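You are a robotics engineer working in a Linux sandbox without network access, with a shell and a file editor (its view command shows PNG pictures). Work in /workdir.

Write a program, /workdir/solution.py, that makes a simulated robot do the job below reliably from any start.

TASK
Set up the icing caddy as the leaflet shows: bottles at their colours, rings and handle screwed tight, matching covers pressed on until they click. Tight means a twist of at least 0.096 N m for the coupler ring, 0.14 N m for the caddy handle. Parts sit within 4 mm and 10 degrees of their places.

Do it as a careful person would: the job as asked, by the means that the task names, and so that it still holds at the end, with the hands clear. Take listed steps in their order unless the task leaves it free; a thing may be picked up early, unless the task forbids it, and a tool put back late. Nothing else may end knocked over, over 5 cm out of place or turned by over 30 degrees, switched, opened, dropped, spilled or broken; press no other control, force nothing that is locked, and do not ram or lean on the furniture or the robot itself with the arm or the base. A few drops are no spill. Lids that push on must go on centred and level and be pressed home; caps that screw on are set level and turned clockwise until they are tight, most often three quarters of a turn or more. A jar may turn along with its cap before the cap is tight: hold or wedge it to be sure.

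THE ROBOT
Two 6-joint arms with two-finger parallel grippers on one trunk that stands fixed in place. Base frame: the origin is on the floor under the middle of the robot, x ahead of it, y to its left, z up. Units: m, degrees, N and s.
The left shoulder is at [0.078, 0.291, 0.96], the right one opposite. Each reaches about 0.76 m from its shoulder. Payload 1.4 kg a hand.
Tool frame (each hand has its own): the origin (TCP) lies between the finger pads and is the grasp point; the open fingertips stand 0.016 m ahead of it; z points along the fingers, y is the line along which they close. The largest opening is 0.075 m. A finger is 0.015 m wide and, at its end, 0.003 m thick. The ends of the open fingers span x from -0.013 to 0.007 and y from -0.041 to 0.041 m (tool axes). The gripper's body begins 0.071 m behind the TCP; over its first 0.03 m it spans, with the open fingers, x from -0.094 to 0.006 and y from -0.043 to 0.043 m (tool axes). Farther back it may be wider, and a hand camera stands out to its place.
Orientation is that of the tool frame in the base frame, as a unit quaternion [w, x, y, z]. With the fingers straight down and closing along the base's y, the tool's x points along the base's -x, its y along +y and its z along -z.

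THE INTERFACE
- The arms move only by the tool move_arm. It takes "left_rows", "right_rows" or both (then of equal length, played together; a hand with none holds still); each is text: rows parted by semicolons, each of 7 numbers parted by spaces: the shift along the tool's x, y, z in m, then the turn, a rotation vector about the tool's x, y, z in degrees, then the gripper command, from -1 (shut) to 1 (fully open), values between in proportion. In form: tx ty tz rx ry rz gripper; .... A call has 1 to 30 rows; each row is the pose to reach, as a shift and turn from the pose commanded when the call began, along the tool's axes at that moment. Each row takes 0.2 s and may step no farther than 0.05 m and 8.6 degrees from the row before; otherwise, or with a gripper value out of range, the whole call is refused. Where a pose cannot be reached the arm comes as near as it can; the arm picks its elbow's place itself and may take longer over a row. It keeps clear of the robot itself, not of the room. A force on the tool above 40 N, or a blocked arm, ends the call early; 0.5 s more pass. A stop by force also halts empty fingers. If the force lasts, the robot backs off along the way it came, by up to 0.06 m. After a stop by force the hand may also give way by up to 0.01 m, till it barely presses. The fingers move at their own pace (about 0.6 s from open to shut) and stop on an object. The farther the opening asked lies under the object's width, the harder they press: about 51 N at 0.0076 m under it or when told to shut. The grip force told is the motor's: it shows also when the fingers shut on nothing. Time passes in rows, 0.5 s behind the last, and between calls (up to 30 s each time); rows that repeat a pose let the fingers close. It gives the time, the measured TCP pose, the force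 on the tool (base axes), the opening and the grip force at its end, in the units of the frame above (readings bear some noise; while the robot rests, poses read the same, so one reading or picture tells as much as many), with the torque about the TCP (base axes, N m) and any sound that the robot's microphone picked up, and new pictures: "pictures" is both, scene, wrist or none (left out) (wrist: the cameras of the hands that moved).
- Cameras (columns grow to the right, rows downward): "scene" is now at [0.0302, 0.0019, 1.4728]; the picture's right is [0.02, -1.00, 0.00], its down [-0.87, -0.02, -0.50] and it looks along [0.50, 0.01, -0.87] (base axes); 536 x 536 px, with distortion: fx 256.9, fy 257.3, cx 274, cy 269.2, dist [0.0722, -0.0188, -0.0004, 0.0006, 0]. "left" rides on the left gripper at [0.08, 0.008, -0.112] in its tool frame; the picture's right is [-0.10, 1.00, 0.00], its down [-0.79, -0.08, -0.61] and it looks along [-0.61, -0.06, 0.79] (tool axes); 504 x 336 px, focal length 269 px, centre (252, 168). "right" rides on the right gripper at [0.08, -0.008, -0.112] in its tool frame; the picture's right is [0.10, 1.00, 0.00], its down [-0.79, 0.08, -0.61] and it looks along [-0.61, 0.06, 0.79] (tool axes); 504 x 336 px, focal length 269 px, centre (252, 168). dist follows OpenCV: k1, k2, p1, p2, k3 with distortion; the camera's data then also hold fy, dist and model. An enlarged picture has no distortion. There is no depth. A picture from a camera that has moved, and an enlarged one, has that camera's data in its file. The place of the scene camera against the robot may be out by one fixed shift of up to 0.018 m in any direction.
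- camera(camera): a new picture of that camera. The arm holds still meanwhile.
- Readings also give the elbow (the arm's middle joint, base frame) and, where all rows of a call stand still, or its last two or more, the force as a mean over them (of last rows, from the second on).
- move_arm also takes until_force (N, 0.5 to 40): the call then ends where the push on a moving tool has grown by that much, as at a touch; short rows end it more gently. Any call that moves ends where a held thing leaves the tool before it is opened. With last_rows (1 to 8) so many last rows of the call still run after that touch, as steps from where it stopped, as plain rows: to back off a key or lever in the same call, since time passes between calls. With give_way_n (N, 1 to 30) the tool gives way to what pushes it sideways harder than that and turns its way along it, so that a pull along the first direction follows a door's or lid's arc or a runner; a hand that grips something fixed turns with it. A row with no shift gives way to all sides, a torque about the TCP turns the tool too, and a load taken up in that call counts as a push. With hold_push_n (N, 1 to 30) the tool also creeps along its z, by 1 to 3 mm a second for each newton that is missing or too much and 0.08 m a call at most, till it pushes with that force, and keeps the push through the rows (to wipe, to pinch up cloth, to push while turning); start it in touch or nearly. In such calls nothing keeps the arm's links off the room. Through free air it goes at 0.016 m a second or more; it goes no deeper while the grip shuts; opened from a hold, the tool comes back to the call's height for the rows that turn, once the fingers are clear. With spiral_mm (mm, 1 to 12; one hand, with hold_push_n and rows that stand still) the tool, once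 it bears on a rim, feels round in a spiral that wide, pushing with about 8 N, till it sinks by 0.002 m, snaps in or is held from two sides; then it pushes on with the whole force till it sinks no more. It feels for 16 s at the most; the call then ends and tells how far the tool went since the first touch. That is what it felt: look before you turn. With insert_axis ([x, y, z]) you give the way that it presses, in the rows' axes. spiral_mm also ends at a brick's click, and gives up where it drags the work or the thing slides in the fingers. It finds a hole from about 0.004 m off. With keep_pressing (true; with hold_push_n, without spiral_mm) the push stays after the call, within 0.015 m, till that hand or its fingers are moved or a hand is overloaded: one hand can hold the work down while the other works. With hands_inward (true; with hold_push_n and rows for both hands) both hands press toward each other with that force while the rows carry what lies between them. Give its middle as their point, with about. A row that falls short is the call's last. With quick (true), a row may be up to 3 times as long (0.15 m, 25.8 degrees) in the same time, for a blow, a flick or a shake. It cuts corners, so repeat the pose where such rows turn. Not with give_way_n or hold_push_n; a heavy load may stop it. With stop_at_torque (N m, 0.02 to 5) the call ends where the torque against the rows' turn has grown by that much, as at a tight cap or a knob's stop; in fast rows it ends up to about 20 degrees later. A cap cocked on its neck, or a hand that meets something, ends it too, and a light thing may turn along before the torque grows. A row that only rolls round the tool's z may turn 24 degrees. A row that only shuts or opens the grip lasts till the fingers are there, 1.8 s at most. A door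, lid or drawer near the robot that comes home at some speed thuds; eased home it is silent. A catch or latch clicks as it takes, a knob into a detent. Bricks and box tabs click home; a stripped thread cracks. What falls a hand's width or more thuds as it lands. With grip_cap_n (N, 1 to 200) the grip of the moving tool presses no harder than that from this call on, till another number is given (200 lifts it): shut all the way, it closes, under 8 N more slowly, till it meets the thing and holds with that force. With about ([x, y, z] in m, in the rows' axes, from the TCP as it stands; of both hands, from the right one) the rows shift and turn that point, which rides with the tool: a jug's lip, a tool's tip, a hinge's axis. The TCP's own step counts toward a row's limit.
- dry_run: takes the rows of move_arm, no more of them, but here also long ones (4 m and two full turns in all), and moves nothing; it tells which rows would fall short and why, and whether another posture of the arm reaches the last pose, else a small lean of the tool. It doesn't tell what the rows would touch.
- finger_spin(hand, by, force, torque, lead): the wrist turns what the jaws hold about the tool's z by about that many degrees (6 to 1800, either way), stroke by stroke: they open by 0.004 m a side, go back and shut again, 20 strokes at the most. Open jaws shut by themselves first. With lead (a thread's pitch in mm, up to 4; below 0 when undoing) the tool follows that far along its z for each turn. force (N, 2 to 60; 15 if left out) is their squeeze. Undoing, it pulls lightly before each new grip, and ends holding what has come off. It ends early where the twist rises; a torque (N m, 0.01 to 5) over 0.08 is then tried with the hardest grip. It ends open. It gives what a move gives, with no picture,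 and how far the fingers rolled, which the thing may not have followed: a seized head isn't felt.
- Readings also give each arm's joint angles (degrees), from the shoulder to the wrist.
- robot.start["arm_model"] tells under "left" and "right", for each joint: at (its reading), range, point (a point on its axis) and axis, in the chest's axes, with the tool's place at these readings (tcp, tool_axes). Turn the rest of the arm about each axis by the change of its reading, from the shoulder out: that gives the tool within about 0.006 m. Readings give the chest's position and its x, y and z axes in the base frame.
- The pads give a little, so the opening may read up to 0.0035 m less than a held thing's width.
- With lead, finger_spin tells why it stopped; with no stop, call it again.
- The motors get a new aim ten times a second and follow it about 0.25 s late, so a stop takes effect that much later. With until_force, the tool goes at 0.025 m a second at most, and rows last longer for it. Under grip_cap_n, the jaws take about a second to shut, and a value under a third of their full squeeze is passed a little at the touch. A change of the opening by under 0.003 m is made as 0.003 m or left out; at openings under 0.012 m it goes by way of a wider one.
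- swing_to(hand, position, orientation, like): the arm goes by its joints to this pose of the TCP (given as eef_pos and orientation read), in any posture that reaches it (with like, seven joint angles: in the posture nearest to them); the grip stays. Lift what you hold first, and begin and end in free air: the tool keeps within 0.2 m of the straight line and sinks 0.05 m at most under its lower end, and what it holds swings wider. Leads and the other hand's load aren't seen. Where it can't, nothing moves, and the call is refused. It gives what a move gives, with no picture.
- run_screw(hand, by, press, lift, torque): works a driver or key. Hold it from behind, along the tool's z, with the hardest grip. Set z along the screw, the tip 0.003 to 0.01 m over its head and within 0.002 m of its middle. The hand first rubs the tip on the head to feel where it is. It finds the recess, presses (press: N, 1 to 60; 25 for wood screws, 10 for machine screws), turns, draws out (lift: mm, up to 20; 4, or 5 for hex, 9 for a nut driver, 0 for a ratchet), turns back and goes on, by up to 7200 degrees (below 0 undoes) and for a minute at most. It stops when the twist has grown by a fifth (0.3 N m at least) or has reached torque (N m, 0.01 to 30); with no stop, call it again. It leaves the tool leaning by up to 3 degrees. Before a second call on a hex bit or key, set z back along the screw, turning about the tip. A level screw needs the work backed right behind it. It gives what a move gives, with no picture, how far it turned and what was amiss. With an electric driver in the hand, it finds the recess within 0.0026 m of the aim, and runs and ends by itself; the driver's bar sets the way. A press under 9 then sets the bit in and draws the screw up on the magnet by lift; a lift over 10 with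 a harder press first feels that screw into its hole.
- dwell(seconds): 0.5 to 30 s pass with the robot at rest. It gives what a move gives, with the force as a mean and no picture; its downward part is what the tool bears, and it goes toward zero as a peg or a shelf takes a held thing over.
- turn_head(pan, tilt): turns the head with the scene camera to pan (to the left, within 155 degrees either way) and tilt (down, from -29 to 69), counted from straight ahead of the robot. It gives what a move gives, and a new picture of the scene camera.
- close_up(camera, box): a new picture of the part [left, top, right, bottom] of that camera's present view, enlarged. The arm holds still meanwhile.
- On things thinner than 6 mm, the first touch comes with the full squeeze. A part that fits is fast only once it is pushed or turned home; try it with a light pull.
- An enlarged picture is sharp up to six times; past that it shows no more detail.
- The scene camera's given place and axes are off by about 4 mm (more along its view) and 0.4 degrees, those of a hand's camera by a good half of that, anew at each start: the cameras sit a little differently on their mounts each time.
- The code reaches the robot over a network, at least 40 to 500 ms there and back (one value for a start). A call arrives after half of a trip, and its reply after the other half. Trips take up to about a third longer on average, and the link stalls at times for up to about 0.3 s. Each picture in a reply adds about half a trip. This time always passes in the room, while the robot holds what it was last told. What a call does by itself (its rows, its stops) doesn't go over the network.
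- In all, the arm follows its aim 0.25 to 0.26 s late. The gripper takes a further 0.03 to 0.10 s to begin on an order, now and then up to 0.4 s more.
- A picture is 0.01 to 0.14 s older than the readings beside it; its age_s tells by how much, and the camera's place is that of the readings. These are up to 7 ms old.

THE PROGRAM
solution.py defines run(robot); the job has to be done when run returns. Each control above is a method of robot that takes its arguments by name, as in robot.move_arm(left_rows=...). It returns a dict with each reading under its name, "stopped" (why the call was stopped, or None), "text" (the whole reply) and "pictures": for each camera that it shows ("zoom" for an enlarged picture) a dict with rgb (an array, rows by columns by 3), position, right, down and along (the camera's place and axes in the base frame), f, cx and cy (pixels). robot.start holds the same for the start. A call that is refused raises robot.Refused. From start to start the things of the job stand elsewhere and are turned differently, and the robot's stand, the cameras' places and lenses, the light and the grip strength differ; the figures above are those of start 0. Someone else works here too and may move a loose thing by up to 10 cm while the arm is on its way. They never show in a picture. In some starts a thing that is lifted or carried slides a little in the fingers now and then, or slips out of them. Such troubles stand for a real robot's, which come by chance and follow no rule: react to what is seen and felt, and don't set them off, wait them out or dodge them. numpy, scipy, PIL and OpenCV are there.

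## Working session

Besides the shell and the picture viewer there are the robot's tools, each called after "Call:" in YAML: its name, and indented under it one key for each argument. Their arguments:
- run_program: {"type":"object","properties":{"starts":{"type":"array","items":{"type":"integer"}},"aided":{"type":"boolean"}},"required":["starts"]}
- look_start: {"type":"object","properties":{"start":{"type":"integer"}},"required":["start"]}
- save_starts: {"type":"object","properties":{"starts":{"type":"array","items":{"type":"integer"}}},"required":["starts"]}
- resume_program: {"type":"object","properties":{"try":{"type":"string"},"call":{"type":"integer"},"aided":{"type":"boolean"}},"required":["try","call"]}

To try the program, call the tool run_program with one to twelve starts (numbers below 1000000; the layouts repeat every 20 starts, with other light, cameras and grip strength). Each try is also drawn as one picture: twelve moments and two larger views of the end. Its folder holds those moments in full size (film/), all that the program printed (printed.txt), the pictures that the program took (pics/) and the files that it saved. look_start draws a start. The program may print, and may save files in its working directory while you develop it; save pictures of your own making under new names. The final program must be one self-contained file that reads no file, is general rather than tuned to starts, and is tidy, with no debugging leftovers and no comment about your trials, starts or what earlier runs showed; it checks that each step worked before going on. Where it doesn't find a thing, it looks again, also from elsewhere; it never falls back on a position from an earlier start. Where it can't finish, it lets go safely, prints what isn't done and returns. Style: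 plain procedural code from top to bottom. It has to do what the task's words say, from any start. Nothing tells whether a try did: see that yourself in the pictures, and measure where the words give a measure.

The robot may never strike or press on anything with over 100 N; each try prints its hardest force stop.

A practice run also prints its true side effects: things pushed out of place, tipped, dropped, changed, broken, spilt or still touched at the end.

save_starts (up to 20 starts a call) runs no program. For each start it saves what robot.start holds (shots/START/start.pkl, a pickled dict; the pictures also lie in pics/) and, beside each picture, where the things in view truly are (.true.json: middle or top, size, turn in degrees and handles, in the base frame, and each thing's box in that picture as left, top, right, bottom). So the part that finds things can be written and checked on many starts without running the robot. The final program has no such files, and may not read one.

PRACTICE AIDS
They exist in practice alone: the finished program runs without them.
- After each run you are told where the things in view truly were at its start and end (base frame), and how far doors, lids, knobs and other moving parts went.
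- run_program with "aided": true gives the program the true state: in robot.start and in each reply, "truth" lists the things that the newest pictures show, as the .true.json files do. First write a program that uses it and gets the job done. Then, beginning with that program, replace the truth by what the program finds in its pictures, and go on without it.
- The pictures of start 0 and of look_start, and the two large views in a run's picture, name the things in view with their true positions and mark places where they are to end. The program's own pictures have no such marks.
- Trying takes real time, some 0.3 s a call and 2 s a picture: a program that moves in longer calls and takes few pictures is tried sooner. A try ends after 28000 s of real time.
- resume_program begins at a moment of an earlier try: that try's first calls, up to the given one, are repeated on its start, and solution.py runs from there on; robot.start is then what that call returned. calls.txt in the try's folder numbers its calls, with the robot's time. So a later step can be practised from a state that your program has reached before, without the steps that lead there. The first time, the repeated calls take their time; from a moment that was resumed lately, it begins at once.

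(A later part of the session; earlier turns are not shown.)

```bash
cd /workdir && cat my/src/d_vision.py my/src/e_arm.py
```

```text
# ---------------------------------------------------------------- pictures and edge fitting

def project(picture, points):
    local = (points - picture.pose[:3, 3]) @ picture.pose[:3, :3]
    return local[..., :2] / np.maximum(local[..., 2:], 1e-3) * picture.f + picture.centre


def inside(picture, pixels, border=3):
    height, width = picture.lab.shape[:2]
    return (pixels > border).all(-1) & (pixels < [width - border, height - border]).all(-1)


def sample(image, pixels):
    grid = pixels.reshape(-1, pixels.shape[-2], 2).astype(np.float32) - 0.5
    values = cv2.remap(image, grid, None, cv2.INTER_LINEAR, borderMode=cv2.BORDER_REPLICATE)
    return values.reshape(pixels.shape[:-1] + image.shape[2:])


def make_picture(data, frame, camera, blockers):
    rgb = cv2.GaussianBlur(data["rgb"].astype(np.float32) / 255, (0, 0), 0.7)
    return Record(rgb=rgb, lab=cv2.cvtColor(rgb, cv2.COLOR_RGB2Lab), pose=frame, f=data["f"],
                  centre=np.array([data["cx"], data["cy"]]), camera=camera, blockers=blockers)


def placed(hulls, frame):
    return [planes @ inverse(frame) for planes in hulls]


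def hidden(hulls, eye, points, slack=0.4 * MM):
    """Which points lie behind or in one of the convex hulls, seen from the eye."""
    out = np.zeros(len(points), bool)
    for planes in hulls:
        far = points @ planes[:, :3].T + planes[:, 3] + slack
        near = planes[:, :3] @ eye + planes[:, 3] + slack
        share = near / (near - far + 1e-12)
        enter = np.where(near > 0, share, 0).max(1)
        leave = np.where(far > 0, share, 1).min(1)
        out |= (enter < leave) & ~((near > 0) & (far > 0)).any(1)
    return out


def outline(shape, frame, eye):
    """The edge samples of a shape that face the eye, in the shape's frame."""
    eye = apply(inverse(frame), eye)
    edges = shape.edges
    first, second = (((eye - edges[:, :3]) * edges[:, k:k + 3]).sum(1) > 0 for k in (6, 9))
    edges = edges[(first != second) | (first & (edges[:, 12] > 0))]
    return edges[~hidden(shape.hulls, eye, edges[:, :3])]


def visible_edges(picture, shape, frame, others):
    """Points of the outline that the picture shows, with their pixels and the normals there."""
    eye = picture.pose[:3, 3]
    edges = outline(shape, frame, eye)
    points = apply(frame, edges[:, :3])
    pixels = project(picture, points)
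    along = project(picture, points + edges[:, 3:6] @ frame[:3, :3].T * MM) - pixels
    keep = inside(picture, pixels) & (norm(along) > 0.25 * picture.f * MM / norm(points - eye))
    keep[keep] = ~hidden(picture.blockers + list(others), eye, points[keep], -0.3 * MM)
    cells = np.round(pixels[keep] * norm(points[0] - eye) / picture.f / (1.5 * MM)) @ [1, 1j]
    keep = np.flatnonzero(keep)[np.unique(cells, return_index=True)[1]]
    return edges[keep, :3], pixels[keep], unit(along[keep])[:, ::-1] * [1, -1]


def find_edges(picture, pixels, normals, reach):
    """Along each normal, the offset in pixels to the likeliest colour edge, and that edge's strength."""
    steps = np.arange(-np.ceil(reach) - 1, np.ceil(reach) + 1.1, 0.5)
    lines = pixels[:, None] + steps[:, None] * normals[:, None]
    across = normals[:, None, ::-1] * [1, -1]
    profile = sum(sample(picture.lab, lines + k * across) for k in (-1.5, 0, 1.5)) / 3
    slope = norm(profile[:, 2:] - profile[:, :-2])
    before, here, after = slope[:, :-2], slope[:, 1:-1], slope[:, 2:]
    merit = ((here >= before) & (here > after)) * here / (here + 3) * np.exp(-0.5 * (steps[2:-2] / reach) ** 2)
    row, best = np.arange(len(pixels)), merit.argmax(1)
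    before, here, after = before[row, best], here[row, best], after[row, best]
    offset = steps[2:-2][best] + 0.25 * (before - after) / np.minimum(before - 2 * here + after, -1e-6)
    return np.clip(offset, -reach - 1, reach + 1), np.where(merit[row, best] > 0, here, 0)


def edge_terms(picture, shape, frame, pivot, reach, others):
    """Normal equations for a shift of the shape and a turn about the pivot, and how well its edges lie."""
    local, pixels, normals = visible_edges(picture, shape, frame, others)
    if len(local) < 6:
        return np.zeros((6, 6)), np.zeros(6), np.zeros(0)
    points = apply(frame, local)
    depth = (points - picture.pose[:3, 3]) @ picture.pose[:3, 2]
    scale = picture.f / np.median(depth)
    reach = max(reach * scale, 1.5)
    offset, strength = find_edges(picture, pixels, normals, reach)
    slant = -((pixels - picture.centre) * normals).sum(1)
    push = np.column_stack([normals * picture.f, slant]) / depth[:, None] @ picture.pose[:3, :3].T
    rows = np.column_stack([push, np.cross(points - pivot, push)])
    trust = np.clip((strength - 0.5) / 1.5, 0, 1)
    spread = max(reach / 3, 0.5)
    weight = trust / (1 + (offset / spread) ** 2) / (2 * spread) ** 2
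    support = strength / (strength + 1.5) * np.exp(-0.5 * (offset / max(0.5 * MM * scale, 0.7)) ** 2)
    return rows.T @ (rows * weight[:, None]), rows.T @ (offset * weight), support


def doubt(shift, tilt, axes=np.eye(3)):
    """Covariance of a pose from standard deviations in mm and degrees along the given axes."""
    deviation = np.r_[np.broadcast_to(shift, 3) * MM, np.broadcast_to(tilt, 3) * DEG]
    basis = np.kron(np.eye(2), axes)
    return basis @ np.diag(deviation ** 2) @ basis.T


def fit(pictures, shape, frame, prior, reach=4 * MM, others=(), pivot=None, start=None):
    """Moves the shape from the expected frame, within the prior, till its edges lie on those in the pictures."""
    pivot = apply(frame, shape.middle) if pivot is None else pivot
    anchor = apply(inverse(frame), pivot)
    stiffness = np.linalg.inv(prior)
    current = frame if start is None else start
    while True:
        centre = apply(current, anchor)
        change = np.r_[centre - pivot, turn_vector(current[:3, :3] @ frame[:3, :3].T)]
        terms = [edge_terms(picture, shape, current, centre, reach, others) for picture in pictures]
        information = sum(term[0] for term in terms)
        if reach < 0.45 * MM:
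            break
        step = np.linalg.solve(information + stiffness, sum(term[1] for term in terms) - stiffness @ change)
        current = shifted(turned(current, step[3:], centre), step[:3])
        reach *= 0.75
    support = np.concatenate([term[2] for term in terms])
    return Record(pose=current, pivot=centre, information=information, count=len(support),
                  support=support.sum() / (len(support) + 3), doubt=np.linalg.inv(information + stiffness))


def onto_level(picture, pixels, height):
    """Where the rays through the pixels meet a level plane."""
    rays = np.concatenate([(pixels - picture.centre) / picture.f, np.ones_like(pixels[..., :1])], -1)
    rays = rays @ picture.pose[:3, :3].T
    return picture.pose[:3, 3] + rays * (height - picture.pose[2, 3]) / np.minimum(rays[..., 2:], -1e-3)


def edge_field(picture, blur):
    """Edge directions at twice their angle, so that light to dark and dark to light count alike."""
    gx, gy = (cv2.Sobel(picture.lab, cv2.CV_32F, *order, scale=1 / 8) for order in ((1, 0), (0, 1)))
    field = np.dstack([(gx * gx - gy * gy).sum(2), 2 * (gx * gy).sum(2)])
    return cv2.GaussianBlur(field / ((gx * gx + gy * gy).sum(2, keepdims=True) + 1.5 ** 2), (0, 0), blur)


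def scan(picture, field, shape, frame, radius, others=()):
    """Slides the shape's outline over the picture: how well it lies at best, and the frame shifted there."""
    pixels, normals = visible_edges(picture, shape, frame, others)[1:]
    if len(pixels) < 12:
        return 0.0, frame
    corner = pixels.min(0).astype(int)
    column, row = (pixels - corner).astype(int).T
    stamp = np.zeros((row.max() + 1, column.max() + 1, 2), np.float32)
    np.add.at(stamp, (row, column), np.column_stack([normals[:, 0] ** 2 - normals[:, 1] ** 2, 2 * normals.prod(1)]))
    middle = apply(frame, shape.middle)
    slide = int(radius * picture.f / norm(middle - picture.pose[:3, 3])) + 1
    crop = np.float32([[1, 0, slide - corner[0]], [0, 1, slide - corner[1]]])
    window = cv2.warpAffine(field, crop, (stamp.shape[1] + 2 * slide, stamp.shape[0] + 2 * slide), None, cv2.INTER_NEAREST)
    _, score, _, peak = cv2.minMaxLoc(cv2.matchTemplate(window, stamp, cv2.TM_CCORR))
    found = onto_level(picture, project(picture, middle) + np.array(peak) - slide, middle[2])
    return score / (len(pixels) + 5), shifted(frame, found - middle)


def best_scans(picture, shape, frames, radius, count, blur=1.5, others=()):
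    field = edge_field(picture, blur)
    results = sorted((scan(picture, field, shape, frame, radius, others) for frame in frames), key=lambda r: -r[0])
    return [frame for _, frame in results[:count]]

# ---------------------------------------------------------------- arm kinematics

JOINT_RANGE = np.array([[-148, -88, 2, -88, 2, -118], [173, 118, 175, 88, 178, 118]]) * DEG
UPPER_ARM, FOREARM, FOREARM_BEND, WRIST = 0.264, np.hypot(0.245, 0.06), np.arctan2(0.06, 0.245), 0.074
TOOL_LENGTH, TOOL_OFFSET, SHOULDER_OFFSET = 0.1663, 0.044, 0.02
FRICTION = np.array([0.25, 0.75, 0.45, 0.45, 0.35, 0.35]) * DEG
BACKLASH = np.array([0.16, 0.05, 0.05, 0.05, 0.08, 0.09]) * DEG
STIFFNESS = np.array([80, 80, 80, 40, 40, 40])

# The error model: joint offsets, sag by lever, backlash, the hand camera's place, the shoulder's place.
MODEL_DOUBT = np.r_[[3 * DEG] * 6, [1 * DEG] * 6, [0.06 * DEG] * 6, [2 * MM] * 3, [0.3 * DEG] * 3, [15 * MM] * 3]


def in_plane(swing, angle):
    """The direction that leans from the vertical by an angle, in the arm's plane."""
    return np.stack([np.cos(swing) * np.sin(angle), np.sin(swing) * np.sin(angle), np.cos(angle)], -1)


def links(sign, joints):
    """Shoulder, elbow, the forearm's end and the tool's pose at these joint angles."""
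    q = np.moveaxis(joints, -1, 0)
    swing, bend = -sign * q[0], q[1] + q[2] + q[3]
    lean, roll = sign * (q[4][..., None] - np.pi / 2), -sign * q[5][..., None]
    shoulder = np.array([0.06, 0.3 * sign, 0.96]) + SHOULDER_OFFSET * in_plane(swing, np.pi / 2 + 0 * swing)
    elbow = shoulder + UPPER_ARM * in_plane(swing, q[1])
    end = elbow + FOREARM * in_plane(swing, q[1] + q[2] - FOREARM_BEND)
    ahead, back = in_plane(swing, bend), in_plane(swing, bend + np.pi / 2)
    z = ahead * np.cos(lean) + np.cross(ahead, back) * np.sin(lean)
    x = back * np.cos(roll) + np.cross(z, back) * np.sin(roll)
    tip = end + WRIST * ahead + TOOL_LENGTH * z + TOOL_OFFSET * x
    return shoulder, elbow, end, pose(tip, np.stack([x, np.cross(z, x), z], -1))


def forward(sign, joints):
    return links(sign, joints)[3]


def solve(sign, tool, offsets=0):
    """Joint angles for tool poses, and how far they stay from the joints' ends (below zero: out of reach)."""
    x, z = tool[..., :3, 0], tool[..., :3, 2]
    wrist = tool[..., :3, 3] - TOOL_LENGTH * z - TOOL_OFFSET * x - [0.06, 0.3 * sign, 0.96]
    swing = np.arctan2(wrist[..., 1], wrist[..., 0])
    outward = z[..., 0] * np.cos(swing) + z[..., 1] * np.sin(swing)
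    lean = np.arcsin(np.clip(z[..., 1] * np.cos(swing) - z[..., 0] * np.sin(swing), -1, 1))
    bend = np.pi - np.arctan2(outward, -z[..., 2])
    out = norm(wrist[..., :2]) - SHOULDER_OFFSET - WRIST * np.sin(bend)
    rise = wrist[..., 2] - WRIST * np.cos(bend)
    stretch = (out ** 2 + rise ** 2 - UPPER_ARM ** 2 - FOREARM ** 2) / (2 * UPPER_ARM * FOREARM)
    fold = np.arccos(np.clip(stretch, -1, 1))
    lift = np.arctan2(out, rise) - np.arctan2(FOREARM * np.sin(fold), UPPER_ARM + FOREARM * np.cos(fold))
    back = in_plane(swing, bend + np.pi / 2)
    roll = np.arctan2((x * np.cross(z, back)).sum(-1), (x * back).sum(-1))
    joints = np.stack([-sign * swing, lift, fold + FOREARM_BEND, bend - lift - fold - FOREARM_BEND,
                       np.pi / 2 + sign * lean, -sign * roll], -1)
    motors = joints - offsets
    margin = np.minimum(motors - JOINT_RANGE[0], JOINT_RANGE[1] - motors).min(-1)
    return joints, np.minimum(margin, np.where(stretch < 1, (motors[..., 2] - FOREARM_BEND) / 2 - 4 * DEG, -stretch))


def jacobian(sign, joints):
    """How the tool's point (rows 0 to 2) and axes (rows 3 to 5) move with each joint."""
    here, there = forward(sign, joints)[..., None, :, :], forward(sign, joints[..., None, :] + 1e-5 * np.eye(6))
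    spin = np.cross(here[..., :3, :3], there[..., :3, :3], axis=-2).sum(-1) / 2
    return np.swapaxes(np.concatenate([(there - here)[..., :3, 3], spin], -1), -1, -2) / 1e-5


def joint_error(sign, joints, model):
    return model[:6] + model[6:12] * jacobian(sign, joints)[..., 2, :]


def true_tool(sign, motors, play, model):
    joints = motors + joint_error(sign, motors, model) - (BACKLASH + model[12:18]) * play
    return shifted(forward(sign, joints), model[24:])


def true_camera(arm, motors, play, model):
    return true_tool(arm.sign, motors, play, model) @ arm.mount @ pose(model[18:21], turn(model[21:24]))


def tool_of(arm):
    return true_tool(arm.sign, arm.motors, arm.play, arm.model)


def joints_for(arm, tool):
    return solve(arm.sign, shifted(tool, -arm.model[24:]), arm.model[:6])


def joints_of(arm):
    return joints_for(arm, tool_of(arm))[0]


def hand_axes(azimuth, tilt):
    """The fingers lean toward the azimuth by the tilt and close along a level line; the camera hangs below."""
    z, x = in_plane(azimuth, np.pi - tilt), in_plane(azimuth, 1.5 * np.pi - tilt)
    return np.stack([x, np.cross(z, x), z], -1)


# ---------------------------------------------------------------- orders to the robot

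def camera_pose(data):
    axes = np.column_stack([data["right"], data["down"], data["along"]])
    return pose(data["position"], Rotation.from_matrix(axes).as_matrix())


def read_tool(reply, side):
    w, x, y, z = reply[side + "_orientation"]
    return pose(reply[side + "_eef_pos"], Rotation.from_quat([x, y, z, w]).as_matrix())


def make_arm(start, side):
    tool = read_tool(start, side)
    motors = solve(SIDES[side], tool)[0]
    return Record(side=side, sign=SIDES[side], motors=motors, play=np.zeros(6), aim=motors, model=np.zeros(27),
                  mount=inverse(tool) @ camera_pose(start["pictures"][side]), lens=start["pictures"][side],
                  opening=start[side + "_gripper_width"], width=start[side + "_gripper_width"], held=None, lost=True)


def note_motors(arm, motors):
    arm.play = np.clip(arm.play + (motors - arm.motors) / BACKLASH, -1, 1)
    arm.motors = motors


def note_reply(arm, reply):
    note_motors(arm, solve(arm.sign, read_tool(reply, arm.side))[0])
    arm.width = reply[arm.side + "_gripper_width"]
    arm.force = np.array(reply.get(arm.side + "_mean force", reply[arm.side + "_contact_force"]))
    arm.torque = np.array(reply[arm.side + "_ft_torque"])
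    state.heard += reply["text"].count("click")


def send(arm, aims, **options):
    """Plays joint aims as rows of move_arm. Tells whether all of them ran."""
    for first in range(0, len(aims), 30):
        batch = aims[first:first + 30]
        steps = inverse(forward(arm.sign, arm.aim)) @ forward(arm.sign, batch)
        rows = np.column_stack([steps[:, :3, 3], turn_vector(steps[:, :3, :3]) / DEG,
                                np.full(len(batch), np.clip(arm.opening / 0.0375 - 1, -1, 1))])
        text = ";".join(" ".join(f"{value:.5f}" for value in row) for row in rows)
        reply = state.robot.move_arm(**{arm.side + "_rows": text}, **options)
        cut_short = bool(reply["stopped"]) or any("out of reach" in key for key in reply)
        if not cut_short:
            for aim in batch:
                note_motors(arm, np.clip(arm.motors, aim - FRICTION, aim + FRICTION))
        note_reply(arm, reply)
        arm.aim = arm.motors if cut_short else batch[-1]
        if cut_short:
            arm.lost = True
            return False
    return True


def subdivide(sign, aims, pace):
    """Puts rows between the aims so that no step is longer than the pace allows (1 is the robot's limit)."""
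    rows = []
    for start, end in zip(aims[:-1], aims[1:]):
        tools = forward(sign, np.linspace(start, end, 9))
        shift = norm(np.diff(tools[:, :3, 3], axis=0)).max() / 0.05
        spin = norm(turn_vector(tools[1:, :3, :3] @ np.swapaxes(tools[:-1, :3, :3], 1, 2))).max() / (8.6 * DEG)
        rows += list(np.linspace(start, end, int(8 * max(shift, spin) / pace) + 2)[1:])
    return np.array(rows)


def follow(arm, path, pace=0.7, push=(0, 0, 0), rest=1, **options):
    """Takes the arm through true joint angles, leading each motor by its friction and by what the push needs."""
    path = np.vstack([joints_of(arm), path])
    lead, play = arm.aim - arm.motors, arm.play
    errors = joint_error(arm.sign, path - arm.model[:6], arm.model)
    errors = joint_error(arm.sign, path - errors, arm.model)
    loads = np.asarray(push, float) @ jacobian(arm.sign, path)[:, :3] / STIFFNESS
    aims = [arm.aim]
    for joints, step, error, load in zip(path[1:], np.diff(path, axis=0), errors[1:], loads[1:]):
        way, share = np.sign(step), np.clip(abs(step) / (0.05 * DEG) - 0.5, 0, 1)
        extra = np.clip(way * lead - FRICTION, 0, np.clip(0.6 * DEG - abs(step), 0, None))
        lead = np.clip(lead + share * (way * (FRICTION + extra) - lead), -FRICTION - 0.6 * DEG, FRICTION + 0.6 * DEG)
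        play = play + share * (way - play)
        aims.append(joints - error + (BACKLASH + arm.model[12:18]) * play + lead + load)
    rows = subdivide(arm.sign, aims, pace)
    return send(arm, np.vstack([rows] + [rows[-1]] * rest), **options)


def line(start, end, step):
    """Tool poses on the straight way from one pose to another."""
    spin = turn_vector(end[:3, :3] @ start[:3, :3].T)
    count = int(max(norm(end[:3, 3] - start[:3, 3]), norm(spin) * 0.2) / step) + 1
    share = np.arange(1, count + 1)[:, None] / count
    return pose(start[:3, 3] + share * (end[:3, 3] - start[:3, 3]), turn(share * spin) @ start[:3, :3])


def glide(arm, tool, step=8 * MM, **options):
    joints, margin = joints_for(arm, line(tool_of(arm), tool, step))
    if margin.min() < -3 * DEG:
        raise Trouble("a straight move is out of reach")
    return follow(arm, joints, **options)
```

```bash
cd /workdir && cat my/src/f_room.py my/src/g_look.py
```

```text
# ---------------------------------------------------------------- clearance and routes

PARKED = np.array([-20, -15, 75, 70, 90, 0]) * DEG
FINGER_SKIN, PALM_SKIN = (np.vstack([piece.skin for piece in pieces]) for pieces in (FINGER, PALM))
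FAR = 30 * MM


def thing(kind, shape, frame, colour=None):
    return Record(kind=kind, shape=shape, pose=frame, colour=colour, place=None, failed={})


def name(part):
    return f"{part.colour} {part.kind}" if part.colour else part.kind


def everything(*but):
    """All things that stand still, but for the given ones."""
    held = [arm.held for arm in state.arms]
    return [one for one in state.fixtures + state.parts
            if one.pose is not None and not any(one is other for other in held + list(but))]


def gaps(points, things, floor=True):
    """How far each point (poses by points by 3) stays from the table and the things, up to FAR."""
    out = np.minimum(points[..., 2] - state.table, FAR) if floor else np.full(points.shape[:2], FAR)
    low, high = points.min(1) - FAR, points.max(1) + FAR
    for one in things:
        corners = apply(one.pose, one.shape.corners)
        first, last = corners.min(0), corners.max(0)
        rows = np.flatnonzero(((low < last) & (high > first)).all(1))
        row, column = np.nonzero((abs(points[rows] - (first + last) / 2) < (last - first) / 2 + FAR).all(2))
        near = rows[row], column
        for planes in placed(one.shape.hulls, one.pose):
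            out[near] = np.minimum(out[near], (points[near] @ planes[:, :3].T + planes[:, 3]).max(1))
    return out


def finger_frames(opening):
    return [pose((0, side * opening / 2, 0), np.diag([1, side, 1])) for side in (1, -1)]


def hand_skin(opening):
    return np.vstack([apply(frame, FINGER_SKIN) for frame in finger_frames(opening)] + [PALM_SKIN])


def hand_hulls(arm):
    tool = tool_of(arm)
    fingers = [placed([piece.planes for piece in FINGER], tool @ frame) for frame in finger_frames(arm.width)]
    return fingers[0] + fingers[1] + placed([piece.planes for piece in PALM], tool)


def hand_room(tools, opening, things, floor=True):
    """The hand's clearance at each tool pose; its far parts count as a little thicker than they are."""
    skin = hand_skin(opening)
    return np.concatenate([(gaps(apply(tools[k:k + 200], skin), things, floor) - 0.02 * norm(skin)).min(1)
                           for k in range(0, len(tools), 200)] + [np.zeros(0)])


def arm_room(arm, joints, things):
    """The clearance of the forearm's end from the things, and of the hand from the upper arm."""
    shoulder, elbow, end, tool = links(arm.sign, joints)
    under = end[:, None] + np.array([[0, 0, -55], [35, 0, -40], [-35, 0, -40], [0, 35, -40], [0, -35, -40]]) * MM
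    hand = apply(tool, np.array([CAMERA_PLACE, [0, 0, 0]]))
    way = unit(elbow - shoulder)[:, None]
    share = np.clip(((hand - shoulder[:, None]) * way).sum(2, keepdims=True), -0.1, UPPER_ARM)
    apart = norm(hand - shoulder[:, None] - share * way).min(1)
    return np.minimum(gaps(under + arm.model[24:], things).min(1), apart - 0.085)


def room_at(arm, joints, things):
    tools = shifted(forward(arm.sign, joints), arm.model[24:])
    room = np.minimum(hand_room(tools, arm.width, things), arm_room(arm, joints, things))
    if arm.held:
        room = np.minimum(room, gaps(apply(tools @ arm.grip, arm.held.shape.skin), things).min(1))
    return room


def route(arm, goal):
    """Joint waypoints to the goal that keep clear of everything, by the shortest of many detours."""
    start, things = joints_of(arm), everything()
    random = np.random.default_rng(0)
    detours = [[]]
    for share in np.linspace(0.05, 1, 12):
        for high in (PARKED, PARKED + np.array([0, 0, -10, -40, 0, 0]) * DEG):
            first, second = (end + share * (high - end) * [0, 1, 1, 1, 0.3, 0.3] for end in (start, goal))
            detours += [[first], [second], [(first + second) / 2], [first, second]]
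    detours += [[via + random.normal(0, 6 * DEG, 6) for via in vias] for vias in detours[1:] * 2]
    paths = sorted((np.array([start, *vias, goal]) for vias in detours), key=lambda p: norm(np.diff(p, axis=0)).sum())
    end_room = room_at(arm, np.array([start, goal]), things)
    end_tips = forward(arm.sign, np.array([start, goal]))[:, :3, 3]
    best, best_slack = None, -8 * MM
    for path in paths:
        if (path[1:-1] < JOINT_RANGE[0] + 8 * DEG).any() or (path[1:-1] > JOINT_RANGE[1] - 8 * DEG).any():
            continue
        joints = subdivide(arm.sign, path, 0.3)
        away = norm(forward(arm.sign, joints)[:, None, :3, 3] - end_tips)
        wanted = np.minimum((end_room - 1 * MM + 0.15 * away).min(1), 20 * MM)
        slack = (room_at(arm, joints, things) - wanted).min()
        if slack > best_slack:
            best, best_slack = path[1:], slack
        if slack >= 0:
            break
    if best is None:
        raise Trouble("no free way for the arm")
    return best


def anchor(arm):
    """After a stop the robot's aim is not known exactly; a swing to a known pose makes it so again."""
    tool = forward(arm.sign, arm.aim)
    x, y, z, w = Rotation.from_matrix(tool[:3, :3]).as_quat()
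    try:
        note_reply(arm, state.robot.swing_to(hand=arm.side, position=tool[:3, 3].tolist(), orientation=[w, x, y, z]))
        arm.lost = False
    except state.robot.Refused:
        pass


def travel(arm, goal):
    if not follow(arm, route(arm, goal)):
        raise Trouble("the arm was stopped on its way")
    if arm.lost:
        anchor(arm)


def park(arm):
    if abs(joints_of(arm) - PARKED).max() > 8 * DEG:
        travel(arm, PARKED)


# ---------------------------------------------------------------- looking, and learning the arms' errors

def zoom_box(lens, frame, point, half):
    """The part of a camera's view that holds a ball round the point."""
    local = apply(inverse(frame), point)
    size = np.array(lens["rgb"].shape[1::-1])
    centre = local[:2] / local[2] * lens["f"] + [lens["cx"], lens["cy"]]
    reach = np.clip(half * lens["f"] * norm(local) / local[2] ** 2, size.min() / 12, size.min() / 2) * size / size.min()
    centre = np.clip(centre, reach, size - reach)
    return [int(value) for value in np.r_[centre - reach, centre + reach]]


def head_look(point, half):
    box = zoom_box(state.head, state.head_error @ camera_pose(state.head), point, half)
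    data = state.robot.close_up(camera="scene", box=box)["pictures"]["zoom"]
    return make_picture(data, state.head_error @ camera_pose(data), "scene", sum(map(hand_hulls, state.arms), []))


def hand_look(arm, point, half):
    box = zoom_box(arm.lens, true_camera(arm, arm.motors, arm.play, arm.model), point, half)
    data = state.robot.close_up(camera=arm.side, box=box)["pictures"]["zoom"]
    note_motors(arm, solve(arm.sign, camera_pose(data) @ inverse(arm.mount))[0])
    return make_picture(data, true_camera(arm, arm.motors, arm.play, arm.model), arm.side, hand_hulls(arm)[:9])


def hulls_of(things):
    return sum((placed(one.shape.hulls, one.pose) for one in things), [])


def level(frame):
    return pose(frame[:3, 3], turn(between(frame[:3, 2], UP)) @ frame[:3, :3])


def find_caddy():
    """Finds the caddy with the head camera, and sets that camera's pose right by it."""
    for pan in (0, 15, -15):
        state.head = state.robot.turn_head(pan=pan, tilt=55)["pictures"]["scene"]
        state.head_error = np.eye(4)
        wide = head_look(np.array([0.5, 0.5 * np.tan(pan * DEG), 0.8]), 0.3)
        frames = [pose((x, y, 0.8), turn(UP * yaw * DEG)) for x in np.arange(0.3, 0.75, 0.1)
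                  for y in np.arange(-0.3, 0.35, 0.1) for yaw in range(-32, 33, 4)]
        fits = [fit([wide], CADDY, frame, doubt(20, 1)) for frame in best_scans(wide, CADDY, frames, 0.06, 4, 2)]
        found = max(fits, key=lambda one: one.support)
        found = fit([head_look(found.pivot, 0.12)], CADDY, found.pose, doubt(10, 1))
        if found.support > 0.5:
            state.caddy = thing("caddy", CADDY, level(found.pose))
            state.head_error = state.caddy.pose @ inverse(found.pose)
            state.table = found.pose[2, 3] - CADDY_HEIGHT - TRAY_HEIGHT
            state.fixtures.append(state.caddy)
            return
    raise Trouble("the caddy was not found")


def calibration_views(arm, count):
    """Joint angles, as unlike as may be, from which the hand camera sees the whole caddy."""
    low, high = np.array([[-15, -20, 45, -10, 50, -80], [75, 55, 125, 75, 130, 80]]) * DEG
    joints = np.random.default_rng(1).uniform(low, high, (40000, 6))
    tools, target = forward(arm.sign, joints), state.caddy.pose[:3, 3]
    cameras = tools @ arm.mount
    x, y, z = apply(inverse(cameras), target[None])[:, 0].T
    in_view = (abs(x / z) < 0.4) & (abs(y / z + 0.18) < 0.18) & (abs(z - 0.32) < 0.1)
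    from_above = unit(cameras[:, :3, 3] - target)[:, 2] > 0.5
    joints = joints[in_view & from_above & (tools[:, 2, 3] > target[2] + 0.17)]
    joints = joints[room_at(arm, joints, everything()) > 20 * MM]
    chosen = [joints[norm(joints - np.median(joints, axis=0)).argmin()]]
    while len(chosen) < count:
        chosen.append(joints[norm((joints[:, None] - np.array(chosen)) * [2, 1.5, 1.5, 1, 1, 1]).min(1).argmax()])
    return chosen


def learn(arm):
    """Fits the arm's error model to all its sightings of the caddy."""
    motors, play, seen, expected, weights = (np.array(column) for column in zip(*arm.sightings))

    def misfit(scaled):
        error = expected[:, 0] @ inverse(true_camera(arm, motors, play, scaled * MODEL_DOUBT)) @ expected[:, 1]
        change = np.column_stack([(error - seen)[:, :3, 3], turn_vector(error[:, :3, :3] @ seen[:, :3, :3].mT)])
        return np.r_[(weights @ change[..., None]).ravel(), scaled]

    arm.model = least_squares(misfit, arm.model / MODEL_DOUBT, loss="soft_l1", f_scale=2, diff_step=None).x * MODEL_DOUBT


def sight_caddy(arm):
    caddy = state.caddy.pose
    picture = hand_look(arm, caddy[:3, 3], 0.12 if arm.sightings else 0.16)
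    eye, look = picture.pose[:3, 3], unit(caddy[:3, 3] - picture.pose[:3, 3])
    frames = [turned(caddy, look * roll * DEG, eye) for roll in range(-8, 9, 2)]
    others = hulls_of(state.parts)
    fits = [fit([picture], CADDY, frame, doubt(20, 5), 6 * MM, others, frame[:3, 3])
            for frame in best_scans(picture, CADDY, frames, 0.05, 2, 4) + [caddy]]
    found = max(fits, key=lambda one: one.support)
    if found.support > 0.45 and found.count > 120:
        weights = inverse(np.linalg.cholesky(found.doubt + doubt(0.3, 0.05)))
        arm.sightings.append((arm.motors, arm.play, found.pose, [picture.pose, caddy], weights))
        learn(arm)


def calibrate(arm):
    arm.sightings = []
    views = calibration_views(arm, 16)
    while views and len(arm.sightings) < 10:
        nearest = norm(np.array(views[:10 - len(arm.sightings)]) - joints_of(arm)).argmin() if arm.sightings else 0
        travel(arm, views.pop(nearest))
        sight_caddy(arm)
    park(arm)
    if len(arm.sightings) < 6:
        raise Trouble(f"the {arm.side} hand's camera does not find the caddy")
```

```bash
cd /workdir && cat my/src/h_find.py my/src/i_plan.py
```

```text
# ---------------------------------------------------------------- finding the things on the table

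COLOURS = ("red", "yellow", "green", "blue")
# Hue and its spread in degrees, the range of saturation, the range of brightness against the tray's.
PAINTS = {"red": (0, 14, 0.42, 1, 0.2, 9), "yellow": (50, 14, 0.53, 1, 0.2, 9), "green": (130, 35, 0.27, 1, 0.2, 9),
          "blue": (212, 25, 0.4, 1, 0.2, 9), "handle": (6, 15, 0.15, 0.7, 0, 1.25), "brush": (0, 181, -1, 0.3, 0, 0.65),
          "ring": (0, 181, -1, 2, 0, 0.8), "tip": (0, 181, -1, 2, 0, 9)}
# The tilts in degrees at which a part comes to rest.
RESTS = {"bottle": (0, 52, 64, 77, 90), "handle": (0, 82, 87, 93), "cover": (0, 90, 180), "ring": (0, 180),
         "brush": (0, 90), "tip": (0, 108)}


def over(fixture, points):
    local = apply(inverse(fixture.pose), points)
    return (abs(local[..., :2]) < fixture.shape.corners.max(0)[:2]).all(-1)


def ground(points):
    """The height of what lies under the points: the table, the tray or the caddy."""
    return state.table + TRAY_HEIGHT * over(state.tray, points) + CADDY_HEIGHT * over(state.caddy, points)


def settle(shape, frame, way=UP):
    """Moves the frame along the given way till the shape rests on the ground."""
    for _ in range(2):
        points = apply(frame, shape.edges[:, :3])
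        frame = shifted(frame, way / way[2] * (ground(points) - points[:, 2]).max())
    return frame


def silhouette(picture, pieces, frame, grow=0):
    mask = np.zeros(picture.lab.shape[:2], np.uint8)
    for piece in pieces:
        pixels = np.clip(project(picture, apply(frame, piece)) - 0.5, -9000, 9000)
        cv2.fillConvexPoly(mask, cv2.convexHull(np.int32(pixels * 16)), 1, shift=4)
    return (cv2.dilate if grow > 0 else cv2.erode)(mask, np.ones((3, 3)), iterations=abs(grow)) > 0


def note_white(picture):
    """Takes the tray's grey as the measure of this camera's colours."""
    bare = silhouette(picture, TRAY.pieces, state.tray.pose) & ~silhouette(picture, CADDY.pieces, state.caddy.pose)
    if bare.mean() > 0.04:
        state.white[picture.camera] = np.median(picture.rgb[bare], axis=0)


def painted(picture, paint):
    centre, spread, dull, vivid, dark, bright = PAINTS[paint]
    hue, saturation, value = cv2.split(cv2.cvtColor(picture.rgb / state.white[picture.camera], cv2.COLOR_RGB2HSV))
    return ((abs((hue - centre + 180) % 360 - 180) < spread) & (dull < saturation) & (saturation < vivid)
            & (dark < value) & (value < bright))


def find_fixtures():
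    """Finds the tray and the leaflet, and reads the colour of each socket's label."""
    caddy = state.caddy.pose
    wide = head_look(apply(caddy, [0.15, 0, 0]), 0.42)
    frames = [caddy @ pose((0, 0, -CADDY_HEIGHT), turn(UP * yaw * DEG)) for yaw in np.arange(-6, 6.1, 0.5)]
    frame = best_scans(wide, TRAY, frames, 0.06, 1)[0]
    state.tray = thing("tray", TRAY, fit([wide], TRAY, frame, doubt([5, 5, 0.01], [0.01, 0.01, 1])).pose)
    frames = [pose((caddy[0, 3] + x, caddy[1, 3], state.table), turn(UP * yaw * DEG) @ turn([0, 30 * DEG, 0]))
              for x in (0.2, 0.24, 0.28) for yaw in range(-20, 21)]
    fits = [fit([wide], LEAFLET, frame, doubt([20, 20, 1], [0.1, 2, 3]), 6 * MM, pivot=frame[:3, 3])
            for frame in best_scans(wide, LEAFLET, frames, 0.08, 6)]
    state.leaflet = thing("leaflet", LEAFLET, max(fits, key=lambda one: one.support).pose)
    state.fixtures += [state.tray, state.leaflet, thing("holder", HOLDER, state.tray.pose @ pose(HOLDER_PLACE)),
                       thing("peg", PEG, state.tray.pose @ pose(PEG_PLACE))]
    note_white(wide)
    shares = [sample(painted(wide, colour).astype(np.float32), project(wide, apply(caddy, LABELS))) for colour in COLOURS]
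    state.sockets = dict(zip(COLOURS, SOCKETS[linear_sum_assignment(shares, maximize=True)[1]]))


def rest_axes(kind):
    """The ways in which a part may stand or lie."""
    count = int(150 * SHAPES[kind].size ** 0.5)
    axes = []
    for tilt in RESTS[kind]:
        rolls = (0,) if kind != "bottle" else (0, 45) if tilt else range(0, 90, 15)
        axes += [turn(UP * azimuth) @ turn([0, tilt * DEG, 0]) @ turn(UP * roll * DEG) for roll in rolls
                 for azimuth in np.linspace(0, 2 * np.pi, count if tilt % 180 else 1, endpoint=False)]
    return np.array(axes)


def rest_doubt(part, frame, shift):
    """How far a part at rest may be from where it is expected. A round part has no spin to find."""
    upright = abs(frame[2, 2]) > 0.999
    tilt = 0.3 if upright else shift
    return (doubt([shift, shift, 1 if upright else shift / 3], 0)
            + doubt(0, [tilt, tilt, 8 if part.kind == "bottle" else 0.1], frame[:3, :3]))


def screens(*but):
    """What may hide a part; the tray is lowered a little so that it does not hide the foot of what stands on it."""
    return (hulls_of([one for one in everything(*but) if one.kind not in ("tray", "stand", "peg")])
            + placed(TRAY.hulls, shifted(state.tray.pose, -2.5 * MM * UP)))


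def judge(picture, part, frame, shift=8):
    """Fits the part to the picture, starting at the frame, and marks it for its edges and its paint."""
    shape, eye = part.shape, picture.pose[:3, 3]
    found = fit([picture], shape, frame, rest_doubt(part, frame, shift), 5 * MM, screens(part))
    found.pose = settle(shape, found.pose, found.pivot - eye)
    found.mark = found.support * min(found.count / len(outline(shape, found.pose, eye)) / 0.6, 1)
    if part.colour or part.kind == "handle":
        mask, body = painted(picture, part.colour or part.kind), silhouette(picture, shape.pieces[:1], found.pose)
        halo = silhouette(picture, shape.pieces, found.pose, 7) & ~silhouette(picture, shape.pieces, found.pose, 3)
        found.mark *= min(mask[body].sum() / (0.6 * body.sum() + 1), 1) * (1 - mask[halo].sum() / (halo.sum() + 1))
    return found


def unexplained(picture, part):
    """The pixels that no known thing accounts for."""
    taken = np.zeros(picture.lab.shape[:2], bool)
    for one in everything(part):
        if one.kind not in ("tray", "stand", "holder") and (one.kind, part.kind) != ("leaflet", "bottle"):
            taken |= silhouette(picture, one.shape.pieces, one.pose, 2)
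    rim = np.zeros(taken.shape, np.uint8)
    for pixel in visible_edges(picture, TRAY, state.tray.pose, [])[1]:
        cv2.circle(rim, pixel.astype(int), 3, 1, -1)
    return ~taken & (rim == 0)


def guesses(picture, part, spots, radius):
    """Scores and frames of the part's best outlines round each of the spots."""
    shape, eye = part.shape, picture.pose[:3, 3]
    free = unexplained(picture, part)
    mask = painted(picture, part.colour or part.kind) & free
    near_paint = cv2.dilate(mask.astype(np.float32), np.ones((5, 5))) if part.kind != "ring" else 1
    field = edge_field(picture, 1.5) * np.float32(free * (0.35 + 0.65 * near_paint))[..., None]
    axes, results = rest_axes(part.kind), []
    for spot in spots:
        scale = picture.f / norm(spot - eye)
        left, top = np.maximum(project(picture, spot + UP * shape.size / 2) - radius * scale, 0).astype(int)
        area = mask[top:, left:][:int(2 * radius * scale), :int(2 * radius * scale)].sum() / scale ** 2
        if area < min(0.45 * shape.size, 0.025 if part.colour else 0.011) ** 2:
            continue
        frames = pose(spot - axes @ shape.middle, axes)
        frames[:, 2, 3] += ground(spot) - apply(frames, shape.corners)[..., 2].min(1)
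        results += [scan(picture, field, shape, frame, radius) for frame in frames]
    return [(score, picture, frame) for score, frame in results]


def search(part, pictures):
    """Looks for a part all over the table, leaving out what is known to be something else."""
    spots = np.mgrid[-0.24:0.34:0.08, -0.36:0.37:0.08, -0.03:0:1].reshape(3, -1).T + state.caddy.pose[:3, 3]
    offsets = np.array([abs(project(picture, spots) / picture.lab.shape[1::-1] - 0.5).max(1) for picture in pictures])
    results = []
    for index, picture in enumerate(pictures):
        results += guesses(picture, part, spots[(offsets.argmin(0) == index) & (offsets[index] < 0.55)], 0.045)
    best, tried = Record(mark=0), np.full((1, 6), np.inf)
    for _, picture, frame in sorted(results, key=lambda r: -r[0]):
        middle = apply(frame, part.shape.middle)
        key = np.r_[middle / part.shape.size * 3, frame[:3, 2] * 5]
        if len(tried) <= 24 and norm(tried - key).min() > 1:
            tried = np.vstack([tried, key])
            found = judge(picture, part, settle(part.shape, frame, middle - picture.pose[:3, 3]))
            best = max(best, found, key=lambda one: one.mark)
    return best


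def survey():
    """Checks in the head camera that each loose part is where it was, and looks for those that are not."""
    for arm in state.arms:
        park(arm)
    tiles = [state.caddy.pose[:3, 3] + [x, y, 0] for x in (-0.12, 0.16) for y in (-0.27, 0, 0.27)]
    picture_of = functools.cache(lambda index: head_look(tiles[index], 0.2))
    loose = [part for part in state.parts if part.place is None]
    for part in loose:
        if part.pose is not None:
            picture = picture_of(norm(tiles - apply(part.pose, part.shape.middle)).argmin())
            found = judge(picture, part, part.pose)
            say("check", name(part), round(found.mark, 2)) if found.mark < 0.45 else None
            part.pose = found.pose if found.mark > 0.38 else None
    for part in loose:
        if part.pose is None:
            found = search(part, [picture_of(index) for index in range(len(tiles))])
            part.pose = found.pose if found.mark > 0.38 else None
            say("search", name(part), round(found.mark, 2), part.pose is not None and (part.pose[:3, 3], tilt_of(part.pose) // DEG))
# ---------------------------------------------------------------- choosing grips

# Where a part is taken, in mm: height on its axis, width there, the pad's point that lies on the axis
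# (ahead of the TCP); then the grip's cost, and whether it serves to fit the part or only to move it about.
HOLDS = {"brush": [(58, 9.6, 4, 0, True), (58, 9.6, 12.5, 1, True)],
         "bottle": [(62, 41, 0, 0, True), (62, 41, 8, 0.7, True), (35, 41, 4, 0.7, False), (92, 28.4, 6, 3, False)],
         "tip": [(12, 23.6, 8, 0, True), (11, 23.6, 12, 1.5, True)],
         "ring": [(10, 37.4, 10, 0, True)],
         "cover": [(27, 31, 3, 0, True), (27, 31, 8, 0.4, True), (27, 31, 12, 1.5, True)],
         "handle": [(150, 30.6, 4, 0, True), (150, 30.6, 9, 0.7, True), (95, 15, 8, 0, False), (95, 15, 12, 1, False)]}
SPINS = pose(axes=turn(np.outer(np.arange(0, 360, 15) * DEG, UP)))
PLAY = 11 * MM
NEVER = 1e3


def grips_for(kind):
    """The tool's poses in the part's frame; the fingers come at any angle in a plane through its axis."""
    shape, grips = SHAPES[kind], []

    def add(axes, height, width, depth, cost, fitting):
        tool = pose(UP * height * MM - axes @ [0.5 * MM, 0, depth * MM], axes)
        back = 32 * MM - apply(inverse(tool), shape.corners)[:, 2].min()
        grips.append(Record(tool=tool, width=width * MM, cost=cost, fitting=fitting, back=min(back, 0.11), flat=width == 41))

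    for height, width, depth, cost, fitting in HOLDS[kind]:
        for angle in range(-140, 141, 10):
            add(hand_axes(0, angle * DEG), height, width, depth, cost + 0.7 * (angle < 0) + (abs(angle) - 35) ** 2 / 1000 * (abs(angle) <= 70) + 1.2 * (abs(angle) > 70),
                fitting and abs(angle) <= 70)
    if kind == "cover":
        for angle in (90, -90):
            add(turn([angle * DEG, 0, 0]), 20, 40, 0, 1.5, False)
    return grips


def backed(tools, distance):
    return tools @ pose(-np.multiply.outer(distance, UP))


def stances(arm, grips, frame, lift, things=None):
    """The cost of each grip at each spin round a part; without things only reach and the ground count."""
    tools = frame @ SPINS @ np.array([grip.tool for grip in grips])[:, None]
    square = np.arange(len(SPINS)) % (len(SPINS) // 4) == 0
    rows, columns = np.nonzero((tools[..., 2, 2] < -0.25) & np.array([square | (not grip.flat) for grip in grips]))
    here = tools[rows, columns]
    ways = np.stack([here, shifted(here, UP * lift), backed(here, np.array([grip.back for grip in grips])[rows])])
    joints, margin = joints_for(arm, ways)
    margin = margin.min(0)
    cost = 2 * np.exp(-margin / (6 * DEG)) + 0.3 * (joints[0, :, 5] / (90 * DEG)) ** 2
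    room = np.where(margin > 3 * DEG, FAR, -FAR)
    widths = np.array([grip.width for grip in grips])[rows]
    for width in np.unique(widths):
        which = np.flatnonzero((widths == width) & (room > 0))
        skin = hand_skin(width + PLAY)
        heights = here[which, 2, :3] @ skin.T + here[which, 2, 3:] - 0.02 * norm(skin)
        room[which] = heights.min(1) - ground(frame[:3, 3] if things is None else np.array([9, 9, 0]))
        which = which[room[which] > 0]
        if things is not None and len(which):
            room[which] = things_room(arm, ways[:, which], joints[:, which], width + PLAY, things)
    costs = np.full(tools.shape[:2], NEVER)
    costs[rows, columns] = np.where(room > -5 * MM, cost + 2.5 * np.exp(-room / (2 * MM)), NEVER) + NEVER * (room < 0) * (things is None)
    return costs, tools


def things_room(arm, ways, joints, opening, things):
    """The clearance on the way in and out. Fixed things must stay clear; loose ones may be brushed at a cost."""
    loose = [one for one in things if one.kind in SHAPES and one.place is None]
    fixed = [one for one in things if not any(one is other for other in loose)]
    tools = np.concatenate([ways, pose((ways[:1, :, :3, 3] + ways[2:, :, :3, 3]) / 2, ways[0, :, :3, :3])])
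    firm, soft = (hand_room(tools.reshape(-1, 4, 4), opening, group).reshape(4, -1).min(0) for group in (fixed, loose))
    firm = np.minimum(firm, arm_room(arm, joints.reshape(-1, 6), things).reshape(3, -1).min(0))
    return np.where(firm > 0.5 * MM, np.minimum(firm, soft), -FAR)


def free_frames(part):
    """Poses on free ground in which the part could be put down, standing or lying."""
    things = [one for one in everything(part) if one.kind != "tray"]
    grid = np.mgrid[-0.22:0.2:0.02, -0.33:0.34:0.02, 0:1].reshape(3, -1).T + state.caddy.pose[:3, 3]
    grid[:, 2] = ground(grid)
    frames = []
    for tilt in {"ring": (0,), "tip": (0, 108), "handle": (86.5,), "brush": (90,)}.get(part.kind, (0, 90)):
        radius = part.shape.size if tilt else part.shape.corners[:, 0].max()
        rim = in_plane(np.linspace(0, 2 * np.pi, 16), np.full(16, np.pi / 2))
        even = (ground(grid[:, None] + rim * (radius + 5 * MM)) == grid[:, 2:]).all(1)
        around = grid[:, None] + np.vstack([rim * radius, rim * (radius + 25 * MM), rim * radius / 2]) + UP * 10 * MM
        room = np.where(even, gaps(around, things, floor=False).min(1), -1)
        for _ in range(8):
            spot = grid[(room - 0.02 * abs(grid[:, 0] - 0.36)).argmax()]
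            if room.max() < -12 * MM:
                break
            room[norm(grid - spot) < 0.09] = -1
            for azimuth in range(0, 360, 30) if tilt else (0, 30, 60) if part.kind == "bottle" else (0,):
                axes = turn(UP * azimuth * DEG) @ turn([0, tilt * DEG, 0])
                frames.append(settle(part.shape, pose(spot - axes @ part.shape.middle, axes)))
    if part.kind == "handle":
        frames.append(state.tray.pose @ pose(PEG_PLACE))
    return frames


def plan(part, goal, lift):
    """The first leg of the cheapest way to the goal, with stops on the table where the grip has to change."""
    grips, things = grips_for(part.kind), everything(part)
    frames, exact = [part.pose, goal], [True, True]
    fitting = np.array([[0 if grip.fitting else NEVER] for grip in grips])

    def rate(index):
        results = [stances(arm, grips, frames[index], lift if index == 1 else 35 * MM, things if exact[index] else None)
                   for arm in state.arms]
        return np.array([costs + (fitting if index == 1 else 0) for costs, _ in results]), results[0][1]

    rated = [rate(0), rate(1)]
    penalty = np.array([[3 + grip.cost + part.failed.get((arm.side, index), 0) for index, grip in enumerate(grips)]
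                        for arm in state.arms]).ravel()
    while True:
        best = np.array([costs.min(2).ravel() for costs, _ in rated], np.float32)
        legs = np.array([(row + penalty + best).min(1) for row in best])
        total, before = dijkstra(legs, indices=1, return_predecessors=True)
        path = [0]
        while path[-1] != 1:
            path.append(before[path[-1]])
        rough = [index for index in path if not exact[index]]
        if len(frames) == 2 and total[0] > 9 and (more := free_frames(part)):
            frames, exact = frames + more, exact + [False] * len(more)
            rated += [rate(index) for index in range(2, len(frames))]
        elif total[0] >= NEVER:
            raise Trouble(f"no grip reaches the {name(part)}")
        elif rough:
            exact[rough[0]] = True
            rated[rough[0]] = rate(rough[0])
        else:
            break
    side, index = divmod((best[0] + penalty + best[path[1]]).argmin(), len(grips))
    pick, put = (rated[k][1][index, rated[k][0][side, index].argmin()] for k in path[:2])
    return Record(arm=state.arms[side], grip=grips[index], key=(state.arms[side].side, index), pick=pick, put=put,
                  frame=frames[path[1]], last=path[1] == 1, total=total[0], legs=len(path) - 1)
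```

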